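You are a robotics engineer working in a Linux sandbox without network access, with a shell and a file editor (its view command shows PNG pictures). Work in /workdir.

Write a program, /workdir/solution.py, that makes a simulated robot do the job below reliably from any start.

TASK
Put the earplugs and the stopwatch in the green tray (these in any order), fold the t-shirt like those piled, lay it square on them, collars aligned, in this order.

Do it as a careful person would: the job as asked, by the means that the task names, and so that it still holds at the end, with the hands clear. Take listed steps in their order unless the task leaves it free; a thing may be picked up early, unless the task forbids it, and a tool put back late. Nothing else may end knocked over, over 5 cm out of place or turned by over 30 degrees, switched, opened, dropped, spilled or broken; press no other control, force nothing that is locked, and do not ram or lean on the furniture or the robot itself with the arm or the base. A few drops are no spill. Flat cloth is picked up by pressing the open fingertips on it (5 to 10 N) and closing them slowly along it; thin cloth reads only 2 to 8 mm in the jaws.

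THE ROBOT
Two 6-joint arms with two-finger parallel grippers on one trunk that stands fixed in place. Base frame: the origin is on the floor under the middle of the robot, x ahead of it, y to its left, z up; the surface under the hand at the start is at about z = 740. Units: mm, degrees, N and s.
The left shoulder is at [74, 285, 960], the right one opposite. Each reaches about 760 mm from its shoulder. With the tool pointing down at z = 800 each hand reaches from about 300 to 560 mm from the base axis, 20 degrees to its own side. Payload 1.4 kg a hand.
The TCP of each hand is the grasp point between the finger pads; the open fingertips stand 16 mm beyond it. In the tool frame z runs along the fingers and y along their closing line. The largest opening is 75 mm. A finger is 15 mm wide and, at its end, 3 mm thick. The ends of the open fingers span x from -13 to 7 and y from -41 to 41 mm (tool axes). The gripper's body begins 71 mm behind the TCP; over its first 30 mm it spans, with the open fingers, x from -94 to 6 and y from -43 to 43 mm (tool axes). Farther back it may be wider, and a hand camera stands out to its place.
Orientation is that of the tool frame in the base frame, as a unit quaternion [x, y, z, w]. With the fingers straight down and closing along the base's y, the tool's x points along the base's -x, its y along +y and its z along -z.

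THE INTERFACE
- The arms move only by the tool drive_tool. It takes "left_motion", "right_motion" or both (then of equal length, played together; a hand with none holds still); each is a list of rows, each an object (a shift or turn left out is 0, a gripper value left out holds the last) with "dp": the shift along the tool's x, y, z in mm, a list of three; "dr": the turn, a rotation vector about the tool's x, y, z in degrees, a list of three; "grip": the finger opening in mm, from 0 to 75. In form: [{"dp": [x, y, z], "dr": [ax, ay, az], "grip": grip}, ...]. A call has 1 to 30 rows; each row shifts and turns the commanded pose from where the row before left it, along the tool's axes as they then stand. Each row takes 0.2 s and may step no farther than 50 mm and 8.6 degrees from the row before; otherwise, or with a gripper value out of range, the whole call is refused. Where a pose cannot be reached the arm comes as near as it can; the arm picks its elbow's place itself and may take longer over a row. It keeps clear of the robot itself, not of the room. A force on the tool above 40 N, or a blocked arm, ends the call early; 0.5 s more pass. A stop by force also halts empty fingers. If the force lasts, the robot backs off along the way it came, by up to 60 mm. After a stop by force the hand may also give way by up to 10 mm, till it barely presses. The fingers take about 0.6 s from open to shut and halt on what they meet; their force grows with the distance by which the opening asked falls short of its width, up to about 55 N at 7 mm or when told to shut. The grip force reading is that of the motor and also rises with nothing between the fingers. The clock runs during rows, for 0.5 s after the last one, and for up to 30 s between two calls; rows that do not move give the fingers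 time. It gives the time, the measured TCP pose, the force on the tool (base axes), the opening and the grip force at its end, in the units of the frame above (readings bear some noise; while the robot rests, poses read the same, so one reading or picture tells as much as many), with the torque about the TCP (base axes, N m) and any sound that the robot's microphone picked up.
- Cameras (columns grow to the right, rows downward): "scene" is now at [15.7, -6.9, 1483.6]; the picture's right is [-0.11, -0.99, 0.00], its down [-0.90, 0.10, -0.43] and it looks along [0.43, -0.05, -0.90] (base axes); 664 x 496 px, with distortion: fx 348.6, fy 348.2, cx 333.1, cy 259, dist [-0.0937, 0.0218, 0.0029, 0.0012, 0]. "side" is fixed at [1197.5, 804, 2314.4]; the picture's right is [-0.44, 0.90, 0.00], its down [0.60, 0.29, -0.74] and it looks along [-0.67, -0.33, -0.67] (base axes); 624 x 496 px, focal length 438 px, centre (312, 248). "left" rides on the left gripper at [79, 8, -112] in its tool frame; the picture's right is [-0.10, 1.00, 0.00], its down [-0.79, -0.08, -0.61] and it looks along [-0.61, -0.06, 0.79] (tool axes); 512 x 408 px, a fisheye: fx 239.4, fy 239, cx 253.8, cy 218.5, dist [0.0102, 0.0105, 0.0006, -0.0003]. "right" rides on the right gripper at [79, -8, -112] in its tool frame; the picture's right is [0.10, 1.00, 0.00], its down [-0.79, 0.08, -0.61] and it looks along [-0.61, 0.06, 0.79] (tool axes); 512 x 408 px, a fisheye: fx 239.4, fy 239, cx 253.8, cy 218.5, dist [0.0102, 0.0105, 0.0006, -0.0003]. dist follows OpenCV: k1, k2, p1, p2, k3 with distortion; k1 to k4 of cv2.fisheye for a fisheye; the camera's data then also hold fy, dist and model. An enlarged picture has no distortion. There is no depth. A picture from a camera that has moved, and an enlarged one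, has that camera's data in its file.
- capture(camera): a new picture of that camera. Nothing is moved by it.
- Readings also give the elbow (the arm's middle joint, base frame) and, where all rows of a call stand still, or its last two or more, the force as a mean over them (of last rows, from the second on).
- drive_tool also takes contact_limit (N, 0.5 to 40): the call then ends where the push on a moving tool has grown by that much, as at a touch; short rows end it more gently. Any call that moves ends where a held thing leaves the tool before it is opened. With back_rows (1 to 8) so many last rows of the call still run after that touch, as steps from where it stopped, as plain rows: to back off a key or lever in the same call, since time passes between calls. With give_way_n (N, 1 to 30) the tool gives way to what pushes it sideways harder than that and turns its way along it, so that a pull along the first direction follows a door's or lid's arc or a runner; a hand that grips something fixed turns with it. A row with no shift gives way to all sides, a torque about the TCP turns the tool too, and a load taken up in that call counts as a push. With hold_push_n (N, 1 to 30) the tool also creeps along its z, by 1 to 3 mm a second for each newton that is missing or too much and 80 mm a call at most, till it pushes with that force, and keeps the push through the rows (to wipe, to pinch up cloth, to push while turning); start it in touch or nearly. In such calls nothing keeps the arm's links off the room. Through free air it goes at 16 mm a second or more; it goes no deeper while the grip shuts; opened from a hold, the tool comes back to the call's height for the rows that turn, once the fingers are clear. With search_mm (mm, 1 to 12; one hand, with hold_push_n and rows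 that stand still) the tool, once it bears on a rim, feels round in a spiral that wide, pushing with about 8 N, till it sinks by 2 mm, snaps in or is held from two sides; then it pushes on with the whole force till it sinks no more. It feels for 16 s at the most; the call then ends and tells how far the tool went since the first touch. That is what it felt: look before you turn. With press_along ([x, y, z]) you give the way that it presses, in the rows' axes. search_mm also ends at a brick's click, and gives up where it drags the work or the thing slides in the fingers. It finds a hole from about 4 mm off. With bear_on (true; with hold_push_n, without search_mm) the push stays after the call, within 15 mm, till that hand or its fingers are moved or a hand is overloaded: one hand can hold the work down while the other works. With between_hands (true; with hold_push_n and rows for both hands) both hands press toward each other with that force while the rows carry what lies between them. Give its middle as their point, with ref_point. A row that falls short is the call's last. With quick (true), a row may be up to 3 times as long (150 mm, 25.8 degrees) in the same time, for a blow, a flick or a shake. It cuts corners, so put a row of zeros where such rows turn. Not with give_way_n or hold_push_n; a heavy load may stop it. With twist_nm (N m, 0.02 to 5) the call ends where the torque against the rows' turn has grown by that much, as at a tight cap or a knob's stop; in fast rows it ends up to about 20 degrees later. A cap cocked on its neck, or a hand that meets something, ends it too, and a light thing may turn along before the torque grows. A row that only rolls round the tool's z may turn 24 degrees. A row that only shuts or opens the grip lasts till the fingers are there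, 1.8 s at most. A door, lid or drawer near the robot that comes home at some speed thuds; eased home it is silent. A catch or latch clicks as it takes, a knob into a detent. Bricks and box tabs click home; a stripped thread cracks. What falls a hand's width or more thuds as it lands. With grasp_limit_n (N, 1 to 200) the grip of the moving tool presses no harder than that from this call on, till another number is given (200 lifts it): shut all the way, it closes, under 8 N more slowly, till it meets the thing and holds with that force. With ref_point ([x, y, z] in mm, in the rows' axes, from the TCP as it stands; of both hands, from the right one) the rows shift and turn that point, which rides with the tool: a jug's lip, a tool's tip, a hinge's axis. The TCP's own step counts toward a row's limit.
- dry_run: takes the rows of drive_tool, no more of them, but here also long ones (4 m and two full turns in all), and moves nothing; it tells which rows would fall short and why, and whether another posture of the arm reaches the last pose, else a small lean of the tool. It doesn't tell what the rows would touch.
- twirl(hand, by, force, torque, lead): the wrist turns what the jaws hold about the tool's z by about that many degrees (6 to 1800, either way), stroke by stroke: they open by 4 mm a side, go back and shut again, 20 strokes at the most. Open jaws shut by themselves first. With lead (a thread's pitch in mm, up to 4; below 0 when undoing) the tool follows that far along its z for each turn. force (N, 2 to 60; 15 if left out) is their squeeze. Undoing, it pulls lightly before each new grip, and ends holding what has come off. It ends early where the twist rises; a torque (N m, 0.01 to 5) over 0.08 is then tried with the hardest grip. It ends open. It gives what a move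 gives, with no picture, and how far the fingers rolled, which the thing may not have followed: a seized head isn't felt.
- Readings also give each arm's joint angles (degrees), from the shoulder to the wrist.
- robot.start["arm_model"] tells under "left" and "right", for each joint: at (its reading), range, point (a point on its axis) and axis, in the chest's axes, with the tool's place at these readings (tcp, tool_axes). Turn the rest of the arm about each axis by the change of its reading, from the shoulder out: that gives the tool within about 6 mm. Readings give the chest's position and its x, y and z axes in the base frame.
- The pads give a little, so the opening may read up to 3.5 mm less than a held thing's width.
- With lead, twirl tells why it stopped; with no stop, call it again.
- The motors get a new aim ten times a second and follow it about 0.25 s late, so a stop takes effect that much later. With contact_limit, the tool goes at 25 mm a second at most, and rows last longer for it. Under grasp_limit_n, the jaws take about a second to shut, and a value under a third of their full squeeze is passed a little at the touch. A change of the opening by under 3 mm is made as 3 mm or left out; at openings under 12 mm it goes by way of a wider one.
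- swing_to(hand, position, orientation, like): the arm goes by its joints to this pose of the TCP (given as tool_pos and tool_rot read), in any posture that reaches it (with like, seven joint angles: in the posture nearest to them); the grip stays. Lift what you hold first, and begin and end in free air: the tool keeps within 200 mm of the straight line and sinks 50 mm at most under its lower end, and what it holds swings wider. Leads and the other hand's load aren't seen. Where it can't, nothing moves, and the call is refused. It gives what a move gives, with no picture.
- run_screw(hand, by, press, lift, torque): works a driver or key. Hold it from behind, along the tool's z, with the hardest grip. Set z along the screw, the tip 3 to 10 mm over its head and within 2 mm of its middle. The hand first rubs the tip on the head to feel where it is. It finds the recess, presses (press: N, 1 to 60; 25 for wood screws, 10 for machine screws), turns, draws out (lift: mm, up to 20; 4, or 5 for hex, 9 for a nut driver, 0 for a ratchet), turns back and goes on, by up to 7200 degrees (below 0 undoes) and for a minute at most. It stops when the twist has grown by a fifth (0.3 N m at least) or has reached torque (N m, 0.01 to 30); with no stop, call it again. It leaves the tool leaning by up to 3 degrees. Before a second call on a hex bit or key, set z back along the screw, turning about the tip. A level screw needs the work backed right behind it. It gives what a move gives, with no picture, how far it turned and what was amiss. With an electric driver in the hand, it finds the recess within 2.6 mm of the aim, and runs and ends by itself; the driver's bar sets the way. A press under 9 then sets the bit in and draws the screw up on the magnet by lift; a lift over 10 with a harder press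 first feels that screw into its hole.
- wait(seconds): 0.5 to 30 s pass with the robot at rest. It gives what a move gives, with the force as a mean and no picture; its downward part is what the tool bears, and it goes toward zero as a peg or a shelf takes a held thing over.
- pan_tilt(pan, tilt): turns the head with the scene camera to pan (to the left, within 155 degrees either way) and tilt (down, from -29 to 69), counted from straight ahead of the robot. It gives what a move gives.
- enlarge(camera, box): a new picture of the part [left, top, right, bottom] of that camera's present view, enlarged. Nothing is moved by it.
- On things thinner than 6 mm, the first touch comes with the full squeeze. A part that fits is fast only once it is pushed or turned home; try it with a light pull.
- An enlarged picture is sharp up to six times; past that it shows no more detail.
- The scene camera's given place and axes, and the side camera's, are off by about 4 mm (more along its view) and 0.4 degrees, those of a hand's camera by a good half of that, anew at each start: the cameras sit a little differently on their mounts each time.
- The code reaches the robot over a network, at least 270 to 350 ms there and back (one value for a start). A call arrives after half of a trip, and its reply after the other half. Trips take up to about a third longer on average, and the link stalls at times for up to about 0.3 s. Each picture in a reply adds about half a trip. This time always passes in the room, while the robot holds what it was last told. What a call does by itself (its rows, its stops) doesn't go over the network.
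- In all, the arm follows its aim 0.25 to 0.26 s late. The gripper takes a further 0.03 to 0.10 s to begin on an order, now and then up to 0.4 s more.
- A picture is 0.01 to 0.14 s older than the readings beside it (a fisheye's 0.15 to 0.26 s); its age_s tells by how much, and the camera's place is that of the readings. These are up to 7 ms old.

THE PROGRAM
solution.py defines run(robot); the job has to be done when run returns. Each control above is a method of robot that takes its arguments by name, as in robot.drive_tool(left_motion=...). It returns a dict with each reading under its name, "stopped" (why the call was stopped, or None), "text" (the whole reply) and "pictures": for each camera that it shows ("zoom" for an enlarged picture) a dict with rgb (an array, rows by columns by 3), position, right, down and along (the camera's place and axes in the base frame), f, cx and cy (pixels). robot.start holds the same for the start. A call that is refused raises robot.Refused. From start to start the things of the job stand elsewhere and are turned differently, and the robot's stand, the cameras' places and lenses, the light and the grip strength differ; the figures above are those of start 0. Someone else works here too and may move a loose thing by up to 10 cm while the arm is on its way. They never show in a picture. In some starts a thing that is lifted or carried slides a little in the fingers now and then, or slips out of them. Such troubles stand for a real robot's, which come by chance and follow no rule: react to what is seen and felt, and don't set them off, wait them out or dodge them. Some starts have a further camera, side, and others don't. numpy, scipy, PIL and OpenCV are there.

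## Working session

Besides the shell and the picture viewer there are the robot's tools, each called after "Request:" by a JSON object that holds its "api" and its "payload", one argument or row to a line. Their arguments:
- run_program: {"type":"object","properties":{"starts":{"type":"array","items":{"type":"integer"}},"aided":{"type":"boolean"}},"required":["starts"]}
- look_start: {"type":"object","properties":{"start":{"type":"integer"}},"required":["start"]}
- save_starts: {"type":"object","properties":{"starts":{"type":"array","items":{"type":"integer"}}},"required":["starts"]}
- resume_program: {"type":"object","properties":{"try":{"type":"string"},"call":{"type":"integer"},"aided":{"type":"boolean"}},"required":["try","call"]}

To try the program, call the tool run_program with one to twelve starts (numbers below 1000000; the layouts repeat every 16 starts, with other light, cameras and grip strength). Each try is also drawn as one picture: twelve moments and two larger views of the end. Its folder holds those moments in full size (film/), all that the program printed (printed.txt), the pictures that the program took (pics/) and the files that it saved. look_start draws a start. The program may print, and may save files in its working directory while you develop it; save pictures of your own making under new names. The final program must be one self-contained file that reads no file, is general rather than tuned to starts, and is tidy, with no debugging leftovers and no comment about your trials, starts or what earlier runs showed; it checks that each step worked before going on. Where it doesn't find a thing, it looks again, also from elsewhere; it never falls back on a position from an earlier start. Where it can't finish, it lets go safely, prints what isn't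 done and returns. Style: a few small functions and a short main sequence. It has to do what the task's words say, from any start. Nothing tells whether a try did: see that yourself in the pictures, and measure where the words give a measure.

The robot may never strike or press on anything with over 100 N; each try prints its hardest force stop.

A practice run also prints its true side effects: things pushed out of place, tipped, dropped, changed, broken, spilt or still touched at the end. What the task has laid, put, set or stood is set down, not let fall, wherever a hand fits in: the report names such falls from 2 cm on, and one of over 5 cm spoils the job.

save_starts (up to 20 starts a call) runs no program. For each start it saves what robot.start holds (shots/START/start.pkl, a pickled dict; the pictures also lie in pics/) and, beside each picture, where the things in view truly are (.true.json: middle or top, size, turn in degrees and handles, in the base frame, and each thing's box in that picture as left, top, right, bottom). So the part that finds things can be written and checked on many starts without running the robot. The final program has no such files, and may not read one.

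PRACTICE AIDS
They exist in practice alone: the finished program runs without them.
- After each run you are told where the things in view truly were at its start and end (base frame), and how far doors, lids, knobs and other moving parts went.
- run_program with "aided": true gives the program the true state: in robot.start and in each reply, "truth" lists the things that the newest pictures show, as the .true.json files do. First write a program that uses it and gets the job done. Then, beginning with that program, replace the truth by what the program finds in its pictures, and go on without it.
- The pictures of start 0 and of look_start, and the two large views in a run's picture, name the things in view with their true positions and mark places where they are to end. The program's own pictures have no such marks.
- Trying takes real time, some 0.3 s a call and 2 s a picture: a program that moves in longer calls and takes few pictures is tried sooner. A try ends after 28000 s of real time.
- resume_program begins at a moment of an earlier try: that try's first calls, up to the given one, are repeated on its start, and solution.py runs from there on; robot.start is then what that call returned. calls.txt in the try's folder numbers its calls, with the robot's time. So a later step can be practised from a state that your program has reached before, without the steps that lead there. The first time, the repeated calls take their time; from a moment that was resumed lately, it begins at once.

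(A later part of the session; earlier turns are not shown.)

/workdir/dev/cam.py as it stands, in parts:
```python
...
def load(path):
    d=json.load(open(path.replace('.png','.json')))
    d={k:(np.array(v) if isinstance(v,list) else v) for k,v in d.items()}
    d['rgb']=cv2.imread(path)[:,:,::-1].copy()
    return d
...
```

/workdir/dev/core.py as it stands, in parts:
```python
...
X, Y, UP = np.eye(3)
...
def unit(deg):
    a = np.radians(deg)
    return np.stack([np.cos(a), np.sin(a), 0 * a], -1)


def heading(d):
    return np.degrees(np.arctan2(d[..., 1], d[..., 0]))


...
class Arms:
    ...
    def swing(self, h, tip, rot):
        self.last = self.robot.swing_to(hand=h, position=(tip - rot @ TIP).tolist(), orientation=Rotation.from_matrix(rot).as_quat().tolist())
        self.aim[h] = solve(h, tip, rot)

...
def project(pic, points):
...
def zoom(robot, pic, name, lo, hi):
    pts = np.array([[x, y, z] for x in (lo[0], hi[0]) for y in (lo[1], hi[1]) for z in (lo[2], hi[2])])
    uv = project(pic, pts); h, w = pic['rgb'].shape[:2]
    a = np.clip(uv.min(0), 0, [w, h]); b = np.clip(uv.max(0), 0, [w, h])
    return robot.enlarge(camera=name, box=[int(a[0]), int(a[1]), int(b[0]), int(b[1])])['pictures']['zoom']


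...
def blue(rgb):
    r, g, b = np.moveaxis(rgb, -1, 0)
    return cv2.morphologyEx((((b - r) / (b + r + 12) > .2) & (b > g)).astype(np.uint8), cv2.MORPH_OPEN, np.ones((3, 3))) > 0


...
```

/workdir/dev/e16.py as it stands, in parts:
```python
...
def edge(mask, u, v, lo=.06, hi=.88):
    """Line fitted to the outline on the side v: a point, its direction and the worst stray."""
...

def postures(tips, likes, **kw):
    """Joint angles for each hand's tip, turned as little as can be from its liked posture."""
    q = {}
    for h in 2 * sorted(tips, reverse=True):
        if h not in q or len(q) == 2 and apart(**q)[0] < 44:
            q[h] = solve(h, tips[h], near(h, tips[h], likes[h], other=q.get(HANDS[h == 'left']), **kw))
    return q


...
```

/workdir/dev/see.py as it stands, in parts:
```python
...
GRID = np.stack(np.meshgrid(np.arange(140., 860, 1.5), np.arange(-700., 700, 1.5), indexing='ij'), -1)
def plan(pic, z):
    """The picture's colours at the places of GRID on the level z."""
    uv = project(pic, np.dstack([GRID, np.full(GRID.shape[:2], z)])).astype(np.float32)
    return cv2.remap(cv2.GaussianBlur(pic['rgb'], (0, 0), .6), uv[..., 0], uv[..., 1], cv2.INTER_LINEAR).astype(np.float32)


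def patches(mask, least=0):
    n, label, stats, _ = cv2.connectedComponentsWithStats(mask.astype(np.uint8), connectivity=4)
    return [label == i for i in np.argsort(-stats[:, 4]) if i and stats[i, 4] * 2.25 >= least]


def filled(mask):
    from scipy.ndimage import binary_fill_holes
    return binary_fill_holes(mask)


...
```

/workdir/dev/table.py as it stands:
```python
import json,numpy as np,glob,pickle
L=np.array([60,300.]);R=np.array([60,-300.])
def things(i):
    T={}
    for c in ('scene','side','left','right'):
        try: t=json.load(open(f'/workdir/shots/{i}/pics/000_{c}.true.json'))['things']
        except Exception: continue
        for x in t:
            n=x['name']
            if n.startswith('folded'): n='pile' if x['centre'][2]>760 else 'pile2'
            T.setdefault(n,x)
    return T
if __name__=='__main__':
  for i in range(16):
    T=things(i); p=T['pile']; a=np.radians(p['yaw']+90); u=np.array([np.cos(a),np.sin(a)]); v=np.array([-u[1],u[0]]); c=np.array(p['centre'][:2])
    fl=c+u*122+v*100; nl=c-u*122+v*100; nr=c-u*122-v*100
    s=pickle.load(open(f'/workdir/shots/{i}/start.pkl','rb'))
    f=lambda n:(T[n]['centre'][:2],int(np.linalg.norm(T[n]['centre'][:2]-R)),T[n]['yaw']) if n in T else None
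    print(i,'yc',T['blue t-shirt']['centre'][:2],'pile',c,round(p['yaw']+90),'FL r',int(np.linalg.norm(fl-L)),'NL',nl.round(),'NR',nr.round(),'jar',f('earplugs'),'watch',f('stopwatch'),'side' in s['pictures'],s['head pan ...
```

Request:
{"api": "run_program", "payload": {
  "starts": [0,1,3,7,8,10,11,12,13,14,15,5],
  "aided": true
}}

```text
start 0: the program ran to its end; ended at 7 s after 7 calls; force stops 0; side effects: none; picture: runs/019_start0/film.png
truly, at the start (base frame, mm): earplugs middle [576.0, -532.0, 762.0], turned -110.0 degrees; odds tray top [505.0, 320.0, 744.0], turned 0.0 degrees; stopwatch middle [500.0, -392.0, 750.0], turned 13.0 degrees; blue t-shirt middle [444.0, -70.0, 742.0], its own corners (two of the hem, then the upper outer ends) [[191.0, -261.0, 742.0], [178.0, 103.0, 742.0], [561.0, 209.0, 743.0], [580.0, -340.0, 743.0]], the middle of its top edge [668.0, -62.0, 742.0], 100% lying open; folded blue t-shirt middle [303.0, -453.0, 771.0], turned -89.0 degrees; folded blue t-shirt middle [312.0, -460.0, 750.0], turned -91.0 degrees; green tray middle [505.0, 320.0, 757.0], turned 0.0 degrees
truly, at the end (base frame, mm): earplugs middle [576.0, -532.0, 762.0], turned -110.0 degrees; odds tray top [505.0, 320.0, 744.0], turned 0.0 degrees; stopwatch middle [500.0, -392.0, 750.0], turned 13.0 degrees; blue t-shirt middle [444.0, -70.0, 742.0], its own corners (two of the hem, then the upper outer ends) [[191.0, -261.0, 742.0], [178.0, 103.0, 742.0], [561.0, 209.0, 743.0], [580.0, -340.0, 743.0]], the middle of its top edge [668.0, -62.0, 742.0], 100% lying open; folded blue t-shirt middle [303.0, -453.0, 771.0], turned -89.0 degrees; folded blue t-shirt middle [312.0, -460.0, 750.0], turned -91.0 degrees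; green tray middle [505.0, 320.0, 757.0], turned 0.0 degrees

start 1: the program ran to its end; ended at 7 s after 7 calls; force stops 0; side effects: none; picture: runs/019_start1/film.png
truly, at the start (base frame, mm): earplugs middle [564.0, -327.0, 762.0], turned 26.0 degrees; odds tray top [505.0, 470.0, 744.0], turned 0.0 degrees; stopwatch middle [549.0, -232.0, 750.0], turned 89.0 degrees; blue t-shirt middle [444.0, 80.0, 742.0], its own corners (two of the hem, then the upper outer ends) [[191.0, -111.0, 742.0], [178.0, 253.0, 742.0], [561.0, 359.0, 743.0], [580.0, -190.0, 743.0]], the middle of its top edge [668.0, 88.0, 742.0], 100% lying open; folded blue t-shirt middle [321.0, -303.0, 771.0], turned -97.0 degrees; folded blue t-shirt middle [329.0, -318.0, 750.0], turned -99.0 degrees; green tray middle [505.0, 470.0, 757.0], turned 0.0 degrees; plug-on coil middle [162.0, -860.0, 753.0], turned -90.0 degrees
truly, at the end (base frame, mm): earplugs middle [564.0, -327.0, 762.0], turned 26.0 degrees; odds tray top [505.0, 470.0, 744.0], turned 0.0 degrees; stopwatch middle [549.0, -232.0, 750.0], turned 89.0 degrees; blue t-shirt middle [444.0, 80.0, 742.0], its own corners (two of the hem, then the upper outer ends) [[191.0, -111.0, 742.0], [178.0, 253.0, 742.0], [561.0, 359.0, 743.0], [580.0, -190.0, 743.0]], the middle of its top edge [668.0, 88.0, 742.0], 100% lying open; plug-on coil middle [162.0, -860.0, 753.0], turned -90.0 degrees; green tray middle [505.0, 470.0, 757.0], turned 0.0 degrees; plug-on coil middle [162.0, -915.0, 753.0], turned -82.0 degrees; folded blue t-shirt middle [321.0, -303.0, 771.0], turned -97.0 degrees; folded blue t-shirt middle [329.0, -318.0, 750.0], turned -99.0 degrees

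start 3: the program ran to its end; ended at 7 s after 7 calls; force stops 0; side effects: none; picture: runs/019_start3/film.png
truly, at the start (base frame, mm): earplugs middle [624.0, -451.0, 762.0], turned -145.0 degrees; odds tray top [505.0, 470.0, 744.0], turned 0.0 degrees; stopwatch middle [536.0, -267.0, 750.0], turned 127.0 degrees; blue t-shirt middle [444.0, 80.0, 742.0], its own corners (two of the hem, then the upper outer ends) [[191.0, -111.0, 742.0], [178.0, 253.0, 742.0], [561.0, 359.0, 743.0], [580.0, -190.0, 743.0]], the middle of its top edge [668.0, 88.0, 742.0], 100% lying open; folded blue t-shirt middle [308.0, -247.0, 771.0], turned -92.0 degrees; folded blue t-shirt middle [317.0, -258.0, 750.0], turned -95.0 degrees; plug-on coil middle [162.0, -860.0, 753.0], turned -90.0 degrees
truly, at the end (base frame, mm): earplugs middle [624.0, -451.0, 762.0], turned -145.0 degrees; odds tray top [505.0, 470.0, 744.0], turned 0.0 degrees; stopwatch middle [536.0, -267.0, 750.0], turned 127.0 degrees; blue t-shirt middle [444.0, 80.0, 742.0], its own corners (two of the hem, then the upper outer ends) [[191.0, -111.0, 742.0], [178.0, 253.0, 742.0], [561.0, 359.0, 743.0], [580.0, -190.0, 743.0]], the middle of its top edge [668.0, 88.0, 742.0], 100% lying open; plug-on coil middle [162.0, -860.0, 753.0], turned -90.0 degrees; green tray middle [505.0, 470.0, 757.0], turned 0.0 degrees; plug-on coil middle [162.0, -915.0, 753.0], turned -82.0 degrees; folded blue t-shirt middle [308.0, -247.0, 771.0], turned -92.0 degrees; folded blue t-shirt middle [317.0, -258.0, 750.0], turned -95.0 degrees

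start 7: the program ran to its end; ended at 7 s after 7 calls; force stops 0; side effects: none; picture: runs/019_start7/film.png
truly, at the start (base frame, mm): earplugs middle [561.0, -399.0, 762.0], turned 136.0 degrees; odds tray top [505.0, 370.0, 744.0], turned 0.0 degrees; stopwatch middle [697.0, -322.0, 750.0], turned 90.0 degrees; blue t-shirt middle [444.0, -20.0, 742.0], its own corners (two of the hem, then the upper outer ends) [[191.0, -211.0, 742.0], [178.0, 153.0, 742.0], [561.0, 259.0, 743.0], [580.0, -290.0, 743.0]], the middle of its top edge [668.0, -12.0, 742.0], 100% lying open; folded blue t-shirt middle [303.0, -379.0, 771.0], turned -80.0 degrees; folded blue t-shirt middle [316.0, -377.0, 750.0], turned -82.0 degrees
truly, at the end (base frame, mm): earplugs middle [561.0, -399.0, 762.0], turned 136.0 degrees; odds tray top [505.0, 370.0, 744.0], turned 0.0 degrees; stopwatch middle [697.0, -322.0, 750.0], turned 90.0 degrees; blue t-shirt middle [444.0, -20.0, 742.0], its own corners (two of the hem, then the upper outer ends) [[191.0, -211.0, 742.0], [178.0, 153.0, 742.0], [561.0, 259.0, 743.0], [580.0, -290.0, 743.0]], the middle of its top edge [668.0, -12.0, 742.0], 100% lying open; folded blue t-shirt middle [303.0, -379.0, 771.0], turned -80.0 degrees; folded blue t-shirt middle [316.0, -377.0, 750.0], turned -82.0 degrees; green tray middle [505.0, 370.0, 757.0], turned 0.0 degrees

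start 8: the program ran to its end; ended at 7 s after 7 calls; force stops 0; side effects: none; picture: runs/019_start8/film.png
truly, at the start (base frame, mm): earplugs middle [699.0, -217.0, 762.0], turned 91.0 degrees; odds tray top [505.0, 470.0, 744.0], turned 0.0 degrees; stopwatch middle [505.0, -251.0, 750.0], turned -76.0 degrees; blue t-shirt middle [444.0, 80.0, 742.0], its own corners (two of the hem, then the upper outer ends) [[191.0, -111.0, 742.0], [178.0, 253.0, 742.0], [561.0, 359.0, 743.0], [580.0, -190.0, 743.0]], the middle of its top edge [668.0, 88.0, 742.0], 100% lying open; folded blue t-shirt middle [291.0, -253.0, 771.0], turned -85.0 degrees; folded blue t-shirt middle [305.0, -256.0, 750.0], turned -87.0 degrees; green tray middle [505.0, 470.0, 757.0], turned 0.0 degrees; plug-on coil middle [162.0, -860.0, 753.0], turned -90.0 degrees
truly, at the end (base frame, mm): earplugs middle [699.0, -217.0, 762.0], turned 91.0 degrees; odds tray top [505.0, 470.0, 744.0], turned 0.0 degrees; stopwatch middle [505.0, -251.0, 750.0], turned -76.0 degrees; blue t-shirt middle [444.0, 80.0, 742.0], its own corners (two of the hem, then the upper outer ends) [[191.0, -111.0, 742.0], [178.0, 253.0, 742.0], [561.0, 359.0, 743.0], [580.0, -190.0, 743.0]], the middle of its top edge [668.0, 88.0, 742.0], 100% lying open; plug-on coil middle [162.0, -860.0, 753.0], turned -90.0 degrees; green tray middle [505.0, 470.0, 757.0], turned 0.0 degrees; plug-on coil middle [162.0, -915.0, 753.0], turned -82.0 degrees; folded blue t-shirt middle [291.0, -253.0, 771.0], turned -85.0 degrees; folded blue t-shirt middle [305.0, -256.0, 750.0], turned -87.0 degrees; plug-on coil middle [162.0, -973.0, 753.0], turned -96.0 degrees

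start 10: the program ran to its end; ended at 7 s after 7 calls; force stops 0; side effects: none; picture: runs/019_start10/film.png
truly, at the start (base frame, mm): earplugs middle [759.0, -222.0, 762.0], turned 80.0 degrees; odds tray top [505.0, 470.0, 744.0], turned 0.0 degrees; stopwatch middle [518.0, -434.0, 750.0], turned -42.0 degrees; blue t-shirt middle [444.0, 80.0, 742.0], its own corners (two of the hem, then the upper outer ends) [[191.0, -111.0, 742.0], [178.0, 253.0, 742.0], [561.0, 359.0, 743.0], [580.0, -190.0, 743.0]], the middle of its top edge [668.0, 88.0, 742.0], 100% lying open; folded blue t-shirt middle [302.0, -283.0, 771.0], turned -91.0 degrees; folded blue t-shirt middle [311.0, -292.0, 750.0], turned -93.0 degrees; green tray middle [505.0, 470.0, 757.0], turned 0.0 degrees
truly, at the end (base frame, mm): earplugs middle [759.0, -222.0, 762.0], turned 80.0 degrees; odds tray top [505.0, 470.0, 744.0], turned 0.0 degrees; stopwatch middle [518.0, -434.0, 750.0], turned -42.0 degrees; blue t-shirt middle [444.0, 80.0, 742.0], its own corners (two of the hem, then the upper outer ends) [[191.0, -111.0, 742.0], [178.0, 253.0, 742.0], [561.0, 359.0, 743.0], [580.0, -190.0, 743.0]], the middle of its top edge [668.0, 88.0, 742.0], 100% lying open; plug-on coil middle [162.0, -860.0, 753.0], turned -90.0 degrees; green tray middle [505.0, 470.0, 757.0], turned 0.0 degrees; plug-on coil middle [162.0, -915.0, 753.0], turned -82.0 degrees; folded blue t-shirt middle [302.0, -283.0, 771.0], turned -91.0 degrees; folded blue t-shirt middle [311.0, -292.0, 750.0], turned -93.0 degrees

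start 11: the program ran to its end; ended at 8 s after 7 calls; force stops 0; side effects: none; picture: runs/019_start11/film.png
truly, at the start (base frame, mm): earplugs middle [555.0, -331.0, 762.0], turned -1.0 degrees; odds tray top [555.0, 470.0, 744.0], turned 0.0 degrees; stopwatch middle [561.0, -462.0, 750.0], turned 17.0 degrees; blue t-shirt middle [494.0, 80.0, 742.0], its own corners (two of the hem, then the upper outer ends) [[241.0, -111.0, 742.0], [228.0, 253.0, 742.0], [611.0, 359.0, 743.0], [630.0, -190.0, 743.0]], the middle of its top edge [718.0, 88.0, 742.0], 100% lying open; folded blue t-shirt middle [347.0, -315.0, 771.0], turned -96.0 degrees; folded blue t-shirt middle [356.0, -328.0, 750.0], turned -98.0 degrees; plug-on coil middle [212.0, -860.0, 753.0], turned -90.0 degrees
truly, at the end (base frame, mm): earplugs middle [555.0, -331.0, 762.0], turned -1.0 degrees; odds tray top [555.0, 470.0, 744.0], turned 0.0 degrees; stopwatch middle [561.0, -462.0, 750.0], turned 17.0 degrees; blue t-shirt middle [494.0, 80.0, 742.0], its own corners (two of the hem, then the upper outer ends) [[241.0, -111.0, 742.0], [228.0, 253.0, 742.0], [611.0, 359.0, 743.0], [630.0, -190.0, 743.0]], the middle of its top edge [718.0, 88.0, 742.0], 100% lying open; plug-on coil middle [212.0, -860.0, 753.0], turned -90.0 degrees; green tray middle [555.0, 470.0, 757.0], turned 0.0 degrees; folded blue t-shirt middle [347.0, -315.0, 771.0], turned -96.0 degrees; folded blue t-shirt middle [356.0, -328.0, 750.0], turned -98.0 degrees

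start 12: the program ran to its end; ended at 7 s after 7 calls; force stops 0; side effects: none; picture: runs/019_start12/film.png
truly, at the start (base frame, mm): earplugs middle [708.0, -354.0, 762.0], turned -62.0 degrees; odds tray top [505.0, 370.0, 744.0], turned 0.0 degrees; stopwatch middle [534.0, -364.0, 750.0], turned -90.0 degrees; blue t-shirt middle [444.0, -20.0, 742.0], its own corners (two of the hem, then the upper outer ends) [[191.0, -211.0, 742.0], [178.0, 153.0, 742.0], [561.0, 259.0, 743.0], [580.0, -290.0, 743.0]], the middle of its top edge [668.0, -12.0, 742.0], 100% lying open; folded blue t-shirt middle [297.0, -413.0, 771.0], turned -94.0 degrees; folded blue t-shirt middle [306.0, -425.0, 750.0], turned -96.0 degrees; green tray middle [505.0, 370.0, 757.0], turned 0.0 degrees
truly, at the end (base frame, mm): earplugs middle [708.0, -354.0, 762.0], turned -62.0 degrees; odds tray top [505.0, 370.0, 744.0], turned 0.0 degrees; stopwatch middle [534.0, -364.0, 750.0], turned -90.0 degrees; blue t-shirt middle [444.0, -20.0, 742.0], its own corners (two of the hem, then the upper outer ends) [[191.0, -211.0, 742.0], [178.0, 153.0, 742.0], [561.0, 259.0, 743.0], [580.0, -290.0, 743.0]], the middle of its top edge [668.0, -12.0, 742.0], 100% lying open; folded blue t-shirt middle [297.0, -413.0, 771.0], turned -94.0 degrees; folded blue t-shirt middle [306.0, -425.0, 750.0], turned -96.0 degrees; green tray middle [505.0, 370.0, 757.0], turned 0.0 degrees

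start 13: the program ran to its end; ended at 7 s after 7 calls; force stops 0; side effects: none; picture: runs/019_start13/film.png
truly, at the start (base frame, mm): earplugs middle [772.0, -371.0, 762.0], turned 26.0 degrees; odds tray top [505.0, 320.0, 744.0], turned 0.0 degrees; stopwatch middle [550.0, -468.0, 750.0], turned -4.0 degrees; blue t-shirt middle [444.0, -70.0, 742.0], its own corners (two of the hem, then the upper outer ends) [[191.0, -261.0, 742.0], [178.0, 103.0, 742.0], [561.0, 209.0, 743.0], [580.0, -340.0, 743.0]], the middle of its top edge [668.0, -62.0, 742.0], 100% lying open; folded blue t-shirt middle [327.0, -453.0, 771.0], turned -91.0 degrees; folded blue t-shirt middle [336.0, -462.0, 750.0], turned -94.0 degrees; green tray middle [505.0, 320.0, 757.0], turned 0.0 degrees
truly, at the end (base frame, mm): earplugs middle [772.0, -371.0, 762.0], turned 26.0 degrees; odds tray top [505.0, 320.0, 744.0], turned 0.0 degrees; stopwatch middle [550.0, -468.0, 750.0], turned -4.0 degrees; blue t-shirt middle [444.0, -70.0, 742.0], its own corners (two of the hem, then the upper outer ends) [[191.0, -261.0, 742.0], [178.0, 103.0, 742.0], [561.0, 209.0, 743.0], [580.0, -340.0, 743.0]], the middle of its top edge [668.0, -62.0, 742.0], 100% lying open; folded blue t-shirt middle [327.0, -453.0, 771.0], turned -91.0 degrees; folded blue t-shirt middle [336.0, -462.0, 750.0], turned -94.0 degrees; green tray middle [505.0, 320.0, 757.0], turned 0.0 degrees

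start 14: the program ran to its end; ended at 7 s after 7 calls; force stops 0; side effects: none; picture: runs/019_start14/film.png
truly, at the start (base frame, mm): earplugs middle [535.0, -560.0, 762.0], turned 6.0 degrees; odds tray top [505.0, 320.0, 744.0], turned 0.0 degrees; stopwatch middle [537.0, -395.0, 750.0], turned -138.0 degrees; blue t-shirt middle [444.0, -70.0, 742.0], its own corners (two of the hem, then the upper outer ends) [[191.0, -261.0, 742.0], [178.0, 103.0, 742.0], [561.0, 209.0, 743.0], [580.0, -340.0, 743.0]], the middle of its top edge [668.0, -62.0, 742.0], 100% lying open; folded blue t-shirt middle [300.0, -392.0, 771.0], turned -90.0 degrees; folded blue t-shirt middle [309.0, -401.0, 750.0], turned -93.0 degrees; green tray middle [505.0, 320.0, 757.0], turned 0.0 degrees
truly, at the end (base frame, mm): earplugs middle [535.0, -560.0, 762.0], turned 6.0 degrees; odds tray top [505.0, 320.0, 744.0], turned 0.0 degrees; stopwatch middle [537.0, -395.0, 750.0], turned -138.0 degrees; blue t-shirt middle [444.0, -70.0, 742.0], its own corners (two of the hem, then the upper outer ends) [[191.0, -261.0, 742.0], [178.0, 103.0, 742.0], [561.0, 209.0, 743.0], [580.0, -340.0, 743.0]], the middle of its top edge [668.0, -62.0, 742.0], 100% lying open; folded blue t-shirt middle [300.0, -392.0, 771.0], turned -90.0 degrees; folded blue t-shirt middle [309.0, -401.0, 750.0], turned -93.0 degrees; green tray middle [505.0, 320.0, 757.0], turned 0.0 degrees

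start 15: the program ran to its end; ended at 7 s after 7 calls; force stops 0; side effects: none; picture: runs/019_start15/film.png
truly, at the start (base frame, mm): earplugs middle [689.0, -348.0, 762.0], turned 107.0 degrees; odds tray top [505.0, 470.0, 744.0], turned 0.0 degrees; stopwatch middle [464.0, -489.0, 750.0], turned 71.0 degrees; blue t-shirt middle [444.0, 80.0, 742.0], its own corners (two of the hem, then the upper outer ends) [[191.0, -111.0, 742.0], [178.0, 253.0, 742.0], [561.0, 359.0, 743.0], [580.0, -190.0, 743.0]], the middle of its top edge [668.0, 88.0, 742.0], 100% lying open; folded blue t-shirt middle [335.0, -284.0, 771.0], turned -107.0 degrees; folded blue t-shirt middle [341.0, -295.0, 750.0], turned -110.0 degrees; plug-on coil middle [162.0, -860.0, 753.0], turned -90.0 degrees; plug-on coil middle [162.0, -915.0, 753.0], turned -82.0 degrees
truly, at the end (base frame, mm): earplugs middle [689.0, -348.0, 762.0], turned 107.0 degrees; odds tray top [505.0, 470.0, 744.0], turned 0.0 degrees; stopwatch middle [464.0, -489.0, 750.0], turned 71.0 degrees; blue t-shirt middle [444.0, 80.0, 742.0], its own corners (two of the hem, then the upper outer ends) [[191.0, -111.0, 742.0], [178.0, 253.0, 742.0], [561.0, 359.0, 743.0], [580.0, -190.0, 743.0]], the middle of its top edge [668.0, 88.0, 742.0], 100% lying open; plug-on coil middle [162.0, -860.0, 753.0], turned -90.0 degrees; green tray middle [505.0, 470.0, 757.0], turned 0.0 degrees; plug-on coil middle [162.0, -915.0, 753.0], turned -82.0 degrees; folded blue t-shirt middle [335.0, -284.0, 771.0], turned -107.0 degrees; folded blue t-shirt middle [341.0, -295.0, 750.0], turned -110.0 degrees; plug-on coil middle [162.0, -973.0, 753.0], turned -96.0 degrees

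start 5: the program ran to its end; ended at 7 s after 7 calls; force stops 0; side effects: none; picture: runs/019_start5/film.png
truly, at the start (base frame, mm): earplugs middle [577.0, -360.0, 762.0], turned -34.0 degrees; odds tray top [555.0, 370.0, 744.0], turned 0.0 degrees; stopwatch middle [571.0, -466.0, 750.0], turned -107.0 degrees; blue t-shirt middle [494.0, -20.0, 742.0], its own corners (two of the hem, then the upper outer ends) [[241.0, -211.0, 742.0], [228.0, 153.0, 742.0], [611.0, 259.0, 743.0], [630.0, -290.0, 743.0]], the middle of its top edge [718.0, -12.0, 742.0], 100% lying open; folded blue t-shirt middle [360.0, -378.0, 771.0], turned -95.0 degrees; folded blue t-shirt middle [369.0, -391.0, 750.0], turned -98.0 degrees
truly, at the end (base frame, mm): earplugs middle [577.0, -360.0, 762.0], turned -34.0 degrees; odds tray top [555.0, 370.0, 744.0], turned 0.0 degrees; stopwatch middle [571.0, -466.0, 750.0], turned -107.0 degrees; blue t-shirt middle [494.0, -20.0, 742.0], its own corners (two of the hem, then the upper outer ends) [[241.0, -211.0, 742.0], [228.0, 153.0, 742.0], [611.0, 259.0, 743.0], [630.0, -290.0, 743.0]], the middle of its top edge [718.0, -12.0, 742.0], 100% lying open; folded blue t-shirt middle [360.0, -378.0, 771.0], turned -95.0 degrees; folded blue t-shirt middle [369.0, -391.0, 750.0], turned -98.0 degrees; green tray middle [555.0, 370.0, 757.0], turned 0.0 degrees
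```

```bash
cd /workdir/dev; ls /workdir/runs/019_start0/pics | grep -v json; cat > v19.py <<'E'
import numpy as np, cv2, glob, sys
tiles = [cv2.imread(sorted(glob.glob(f'/workdir/runs/019_start{s}/pics/*zoom.png'))[k]) for s, k in ((0, 0), (3, 0), (15, 0), (8, 1), (13, 1), (15, 1))]
cv2.imwrite('/workdir/view/a.png', np.vstack([np.hstack(tiles[:3]), np.hstack(tiles[3:])]))
E
python v19.py
```

```text
000_left.png
000_right.png
000_scene.png
000_side.png
005_scene.png
006_zoom.png
007_zoom.png
008_zoom.png
```

View /workdir/view/a.png

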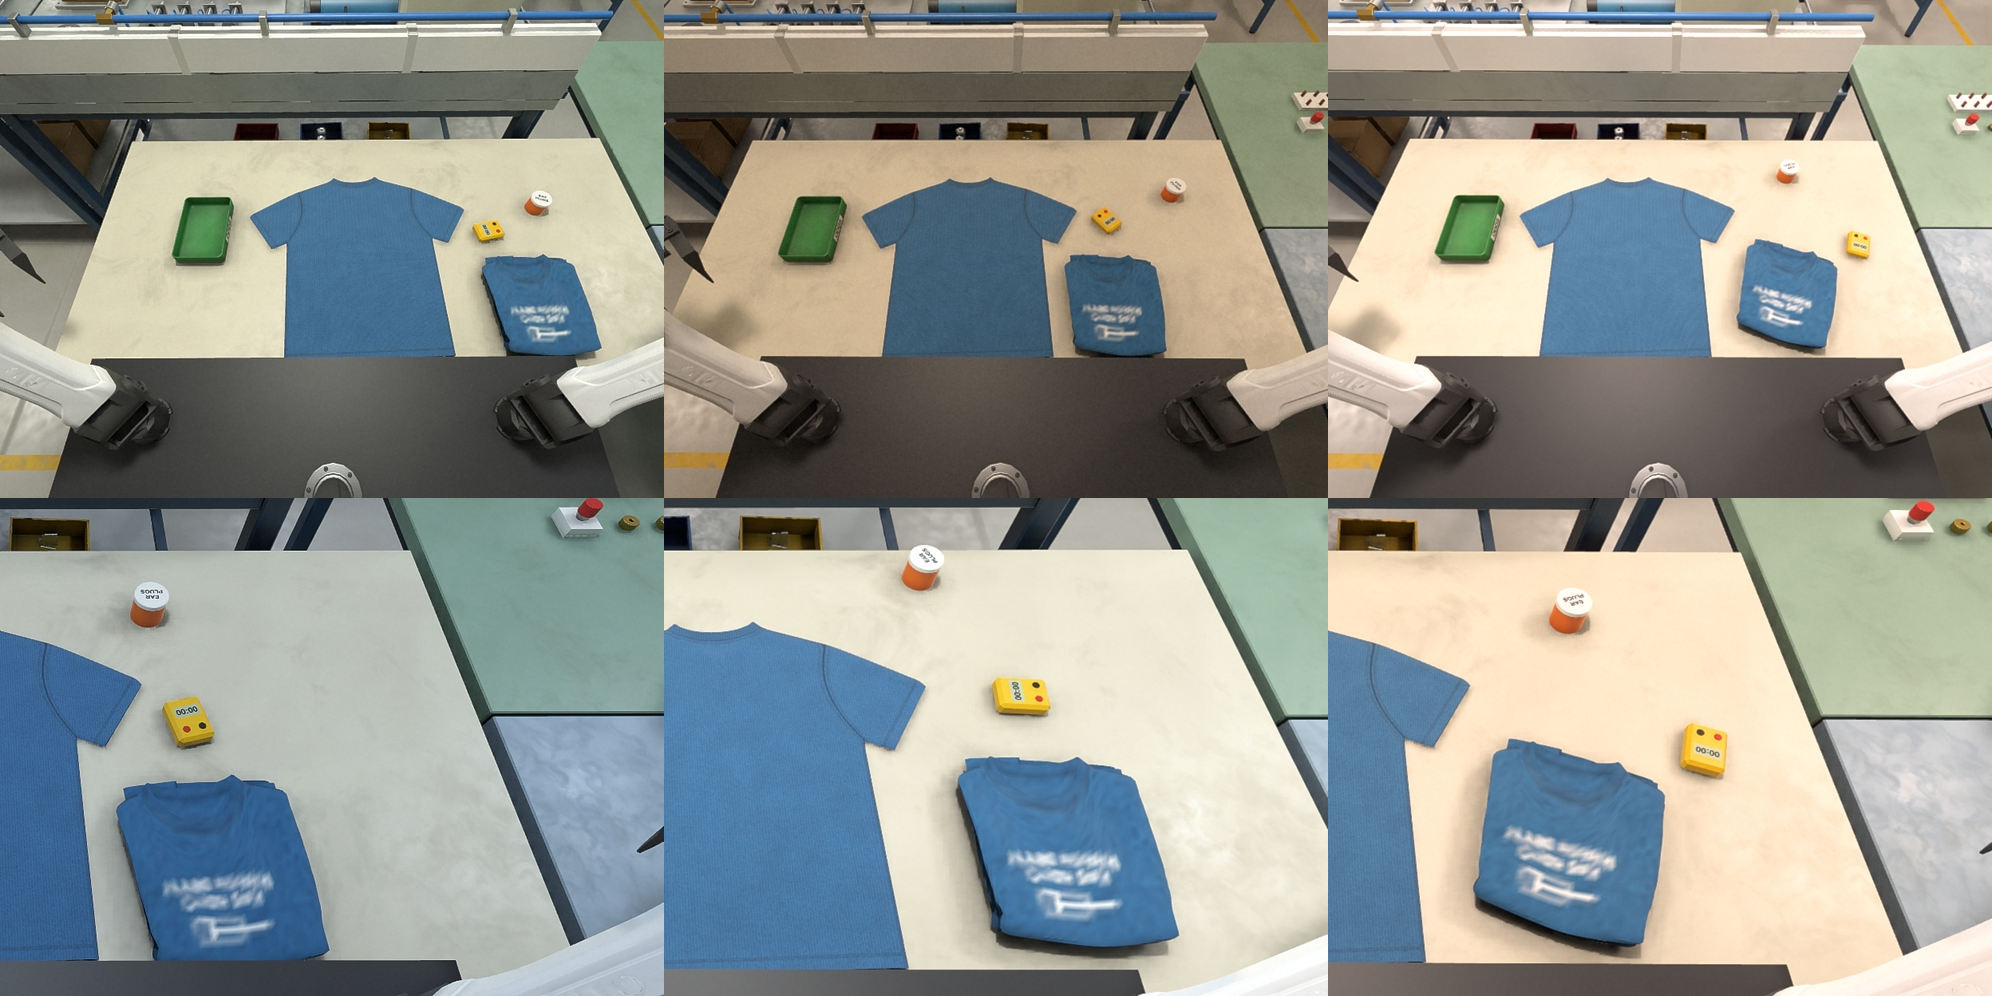

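```bash
cd /workdir/runs; python - <<'E'
import cv2, numpy as np, glob
t = []
for s in (0, 13):
    fs = sorted(glob.glob(f'018_start{s}/film/*.png'))
    row = []
    for f in (fs[8], fs[10], fs[11]):
        im = cv2.imread(f); h, w = im.shape[:2]
        row.append(cv2.resize(im[int(h*.38):int(h*.82), int(w*.6):], None, fx=2.4, fy=2.4, interpolation=cv2.INTER_CUBIC))
    t.append(np.hstack(row)); print(fs[8:], im.shape)
cv2.imwrite('/workdir/view/a.png', np.vstack(t))
E
```

```text
['018_start0/film/08_114s.png', '018_start0/film/09_132s.png', '018_start0/film/10_156s.png', '018_start0/film/11_168s.png'] (400, 640, 3)
['018_start13/film/08_117s.png', '018_start13/film/09_134s.png', '018_start13/film/10_158s.png', '018_start13/film/11_170s.png'] (400, 640, 3)
```

View /workdir/view/a.png

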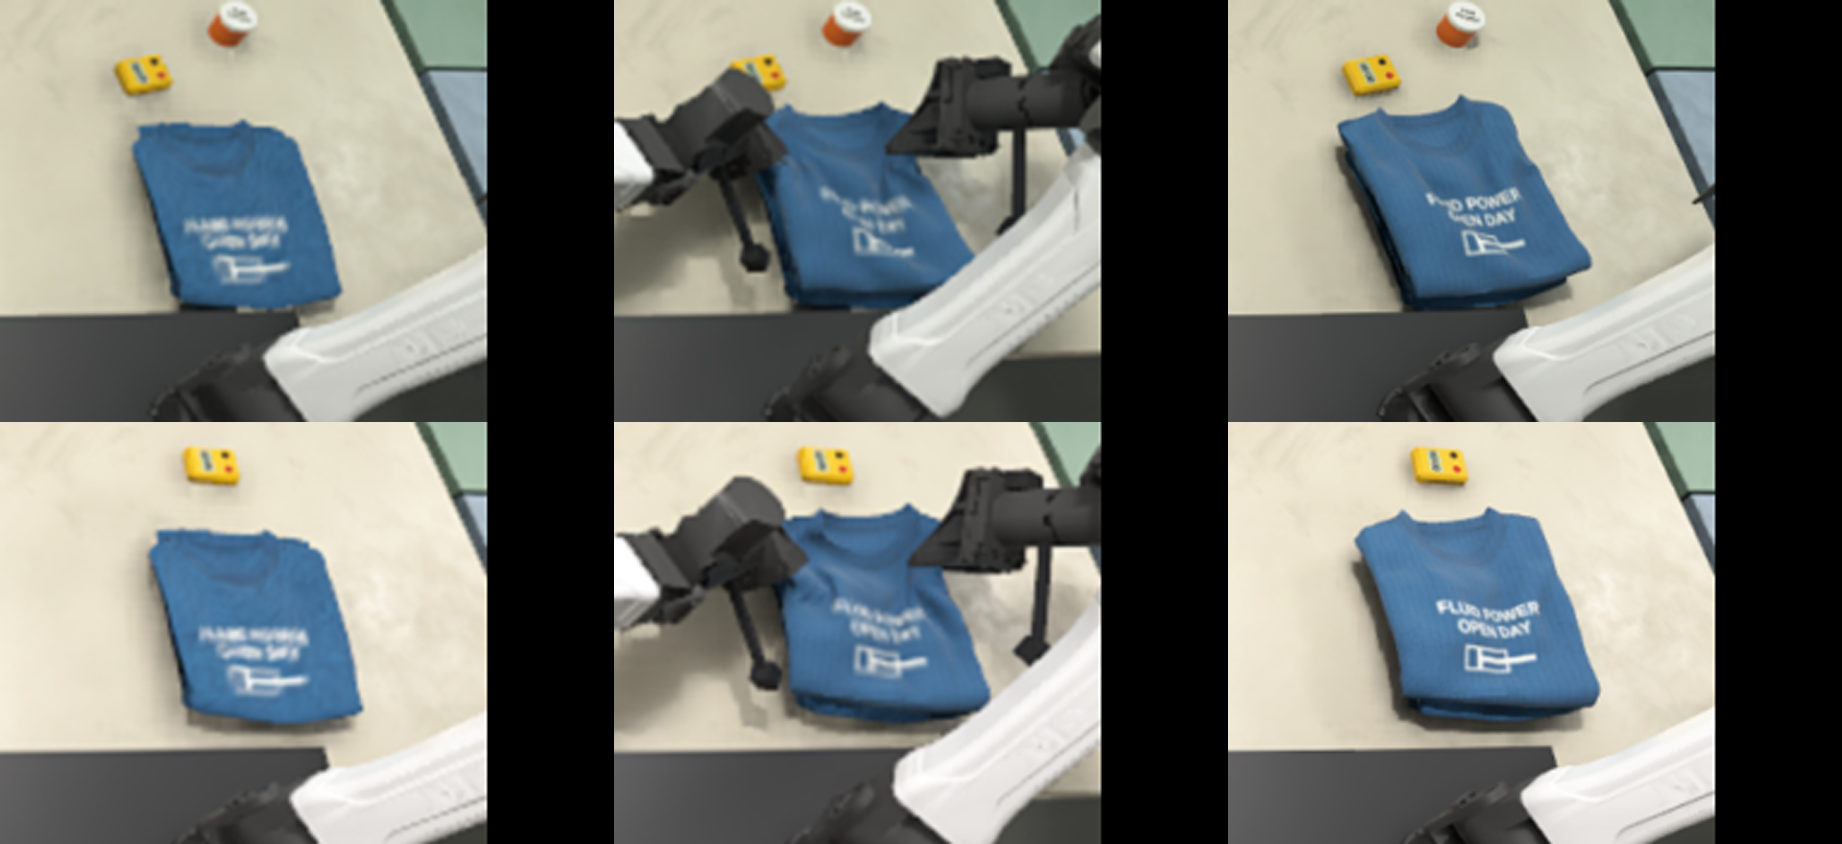

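```bash
cd /workdir/dev; cat > p1.py <<'E'
import glob, sys
exec(open('core.py').read()); exec(open('see.py').read())
src = open('e16.py').read(); exec(src[:src.index('def postures')])
from cam import load
from table import things
S = [0, 1, 3, 7, 8, 10, 11, 12, 13, 14, 15, 5]
tiles = []
for s in S:
    T = things(s); p = T['pile']; c = np.array(p['centre'], float); u = unit(p['yaw'] + 90); v = np.cross(UP, u)
    pic = load(sorted(glob.glob(f'/workdir/runs/019_start{s}/pics/*zoom.png'))[1])
    g = np.arange(-160, 160, .8)
    P = c[:2] - g[:, None, None] * u[:2] - g[None, :, None] * v[:2]
    def view(z):
        uv = project(pic, np.dstack([P, np.full(P.shape[:2], z)])).astype(np.float32)
        return cv2.remap(pic['rgb'], uv[..., 0], uv[..., 1], cv2.INTER_CUBIC)
    im = view(778).copy()
    m = filled(blue(view(778).astype(np.float32))) & filled(blue(view(748).astype(np.float32)))
    cv2.drawContours(im, cv2.findContours(m.astype(np.uint8), 0, 1)[0], -1, (255, 255, 0))
    f = lambda q: tuple(np.round((160 - np.array([(q - c) @ v, (q - c) @ u])) / .8).astype(int).tolist())
    for t, col in ((T['pile'], (255, 0, 0)), (T['pile2'], (0, 255, 0))):
        cc = np.array(t['centre'], float); uu = unit(t['yaw'] + 90); vv = np.cross(UP, uu)
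        cv2.polylines(im, [np.array([f(cc + a * 122 * uu + b * 107.5 * vv) for a, b in ((1, 1), (1, -1), (-1, -1), (-1, 1))])], True, col)
    tiles.append(im)
print(T['pile'], T['pile2'])
cv2.imwrite('/workdir/view/a.png', np.vstack([np.hstack(tiles[k:k + 4]) for k in (0, 4, 8)])[:, :, ::-1])
E
python p1.py
```

```text
{'name': 'folded blue t-shirt', 'centre': [360.0, -378.0, 771.0], 'size': [215.0, 244.0, 21.0], 'yaw': -95.0, 'tilt': 0, 'foot_top_z': [761.0, 781.0], 'box': [406, 217, 491, 291]} {'name': 'folded blue t-shirt', 'centre': [369.0, -391.0, 750.0], 'size': [215.0, 244.0, 21.0], 'yaw': -98.0, 'tilt': 0, 'foot_top_z': [738.0, 762.0], 'box': [412, 248, 486, 292]}
```

View /workdir/view/a.png

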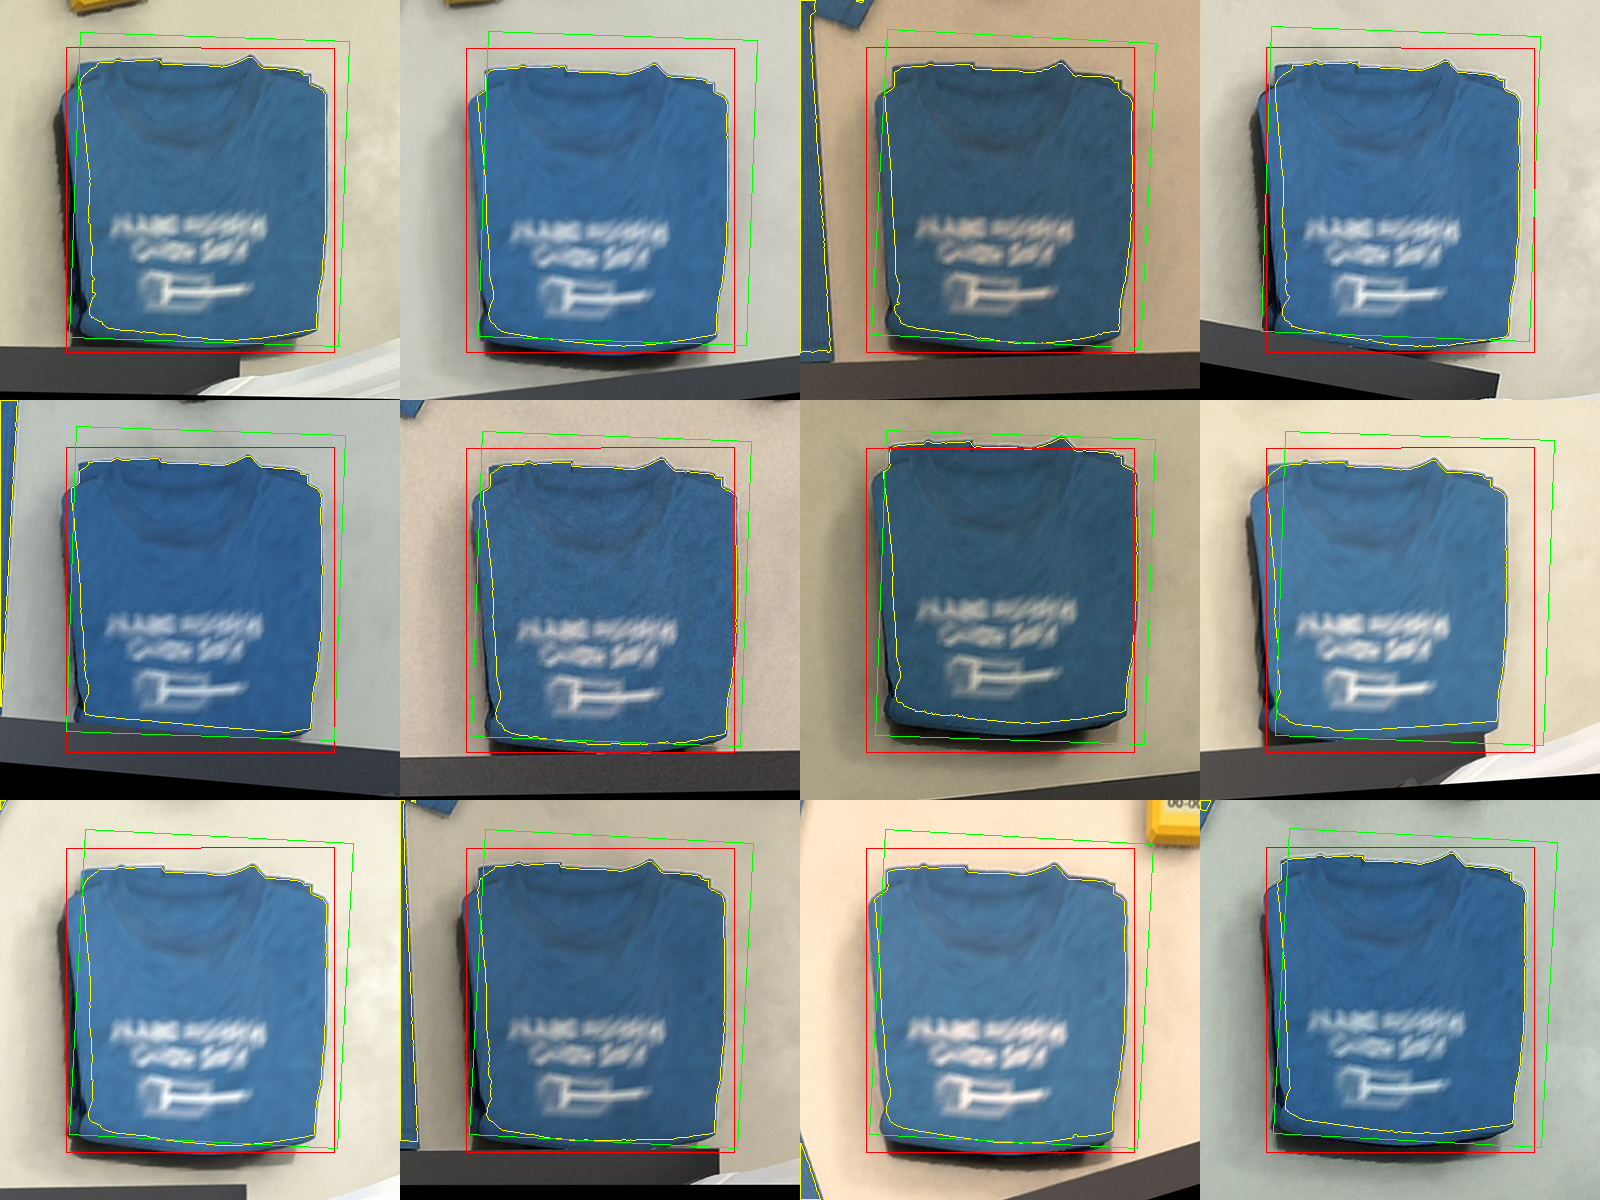

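```bash
cd /workdir/dev; cat > p2.py <<'E'
import glob, sys, time
exec(open('core.py').read()); exec(open('see.py').read())
src = open('e16.py').read(); exec(src[:src.index('def postures')])
from cam import load
from table import things
from collections import namedtuple
np.set_printoptions(suppress=True, precision=1, linewidth=200)
S = [0, 1, 3, 7, 8, 10, 11, 12, 13, 14, 15, 5]
def end_line(mask, mid, e):
    seen = GRID[mask]
    return np.percentile(seen[np.abs((seen - mid[:2]) @ np.cross(UP, e)[:2]) < 62] @ e[:2], 99.8)
for z in (764, 770, 776):
  R = []
  for s in S:
    T = things(s); p = T['pile']; c = np.array(p['centre'], float); u0 = unit(p['yaw'] + 90); v0 = np.cross(UP, u0)
    pic = load(sorted(glob.glob(f'/workdir/runs/019_start{s}/pics/*zoom.png'))[1])
    ms = patches(blue(plan(pic, z)), 20000)
    m = filled(min(ms, key=lambda m: GRID[m][:, 1].mean()))
    u = X
    for _ in range(3):
        v = np.cross(UP, u)
        (pl, ul, _), (pr, ur, _) = edge(m, u, v, .15, .8), edge(m, u, -v, .15, .8)
        u = unit(heading(ul + ur))
    mid = (pl + pr) / 2
    far = np.percentile(GRID[m] @ u[:2], 98)
    R.append([heading(ul) - heading(u0), heading(ur) - heading(u0), heading(u) - heading(u0), (pl - c) @ v0, (pr - c) @ v0, (mid - c) @ v0, far - c @ u, (GRID[m].mean(0) - c[:2]) @ u0[:2], (GRID[m].mean(0) - c[:2]) @ v0[:2]])
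  R = np.array(R); print(z, 'hl hr h  l r mid far cu cv'); print(R.mean(0), R.std(0))
# colours
for s in S:
    T = things(s)
    pic = load(sorted(glob.glob(f'/workdir/runs/019_start{s}/pics/*zoom.png'))[0])
    hsv = cv2.cvtColor(cv2.GaussianBlur(pic['rgb'], (0, 0), .6).astype(np.float32), cv2.COLOR_RGB2HSV)
    def at(p): 
        u, v = project(pic, np.array(p, float)); return hsv[int(round(v)), int(round(u))] * [1, 100, 1]
    j = np.array(T['earplugs']['centre']); d = (pic['position'] - j) * [1, 1, 0]; d /= np.linalg.norm(d)
    w = T['stopwatch']
    print(s, 'jar', at(j + d * 24 - UP * 6).round(), 'sw', at(np.array(w['centre']) + unit(w['yaw'] + 90) * 4 + UP * 10).round(), 'tray', at(T['odds tray']['top']).round(), 'table', at([300, T['odds tray']['top'][1], 740]).round())
E
python p2.py
```

```text
764 hl hr h  l r mid far cu cv
[   3.5   -2.4    0.6   96.5 -106.4   -4.9  111.1    3.5   -3.9] [0.6 0.5 0.4 4.8 5.6 5.1 5.8 5.4 5.1]
770 hl hr h  l r mid far cu cv
[   3.6   -2.4    0.6   98.5 -102.7   -2.1  107.7    0.9   -1.1] [0.6 0.5 0.4 5.2 5.8 5.3 5.5 5.2 5.4]
776 hl hr h  l r mid far cu cv
[  3.6  -2.4   0.6 100.4 -99.    0.7 104.3  -1.7   1.6] [0.6 0.5 0.4 5.6 5.9 5.6 5.4 5.1 5.7]
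0 jar [ 21.  80. 162.] sw [ 52.  37. 213.] tray [121.  45. 145.] table [ 49.  16. 219.]
1 jar [ 21.  74. 153.] sw [ 55.  26. 206.] tray [129.  49. 143.] table [ 60.   6. 211.]
3 jar [ 19.  86. 158.] sw [ 41.  59. 209.] tray [108.  50. 115.] table [ 34.  29. 200.]
7 jar [ 21.  77. 156.] sw [ 49.  54. 224.] tray [126.  47. 146.] table [ 50.  11. 229.]
8 jar [ 20.  73. 125.] sw [ 51.  54. 203.] tray [135.  52. 132.] table [111.   3. 201.]
10 jar [ 20.  80. 152.] sw [ 57.  18. 126.] tray [120.  44. 140.] table [ 41.  16. 220.]
11 jar [ 43.  24. 143.] sw [ 45.  64. 195.] tray [117.  49. 108.] table [ 46.  21. 180.]
12 jar [ 20.  76. 177.] sw [ 50.  52. 243.] tray [117.  43. 166.] table [ 44.  13. 251.]
13 jar [ 21.  79. 200.] sw [ 55.  28. 225.] tray [124.  42. 163.] table [ 46.  11. 240.]
14 jar [ 21.  81. 143.] sw [ 58.  23. 126.] tray [122.  45. 120.] table [ 42.  16. 188.]
15 jar [ 20.  81. 199.] sw [ 48.  39. 251.] tray [112.  46. 162.] table [ 40.  17. 255.]
5 jar [ 21.  73. 119.] sw [ 51.  71. 206.] tray [133.  52. 134.] table [111.   6. 203.]
```

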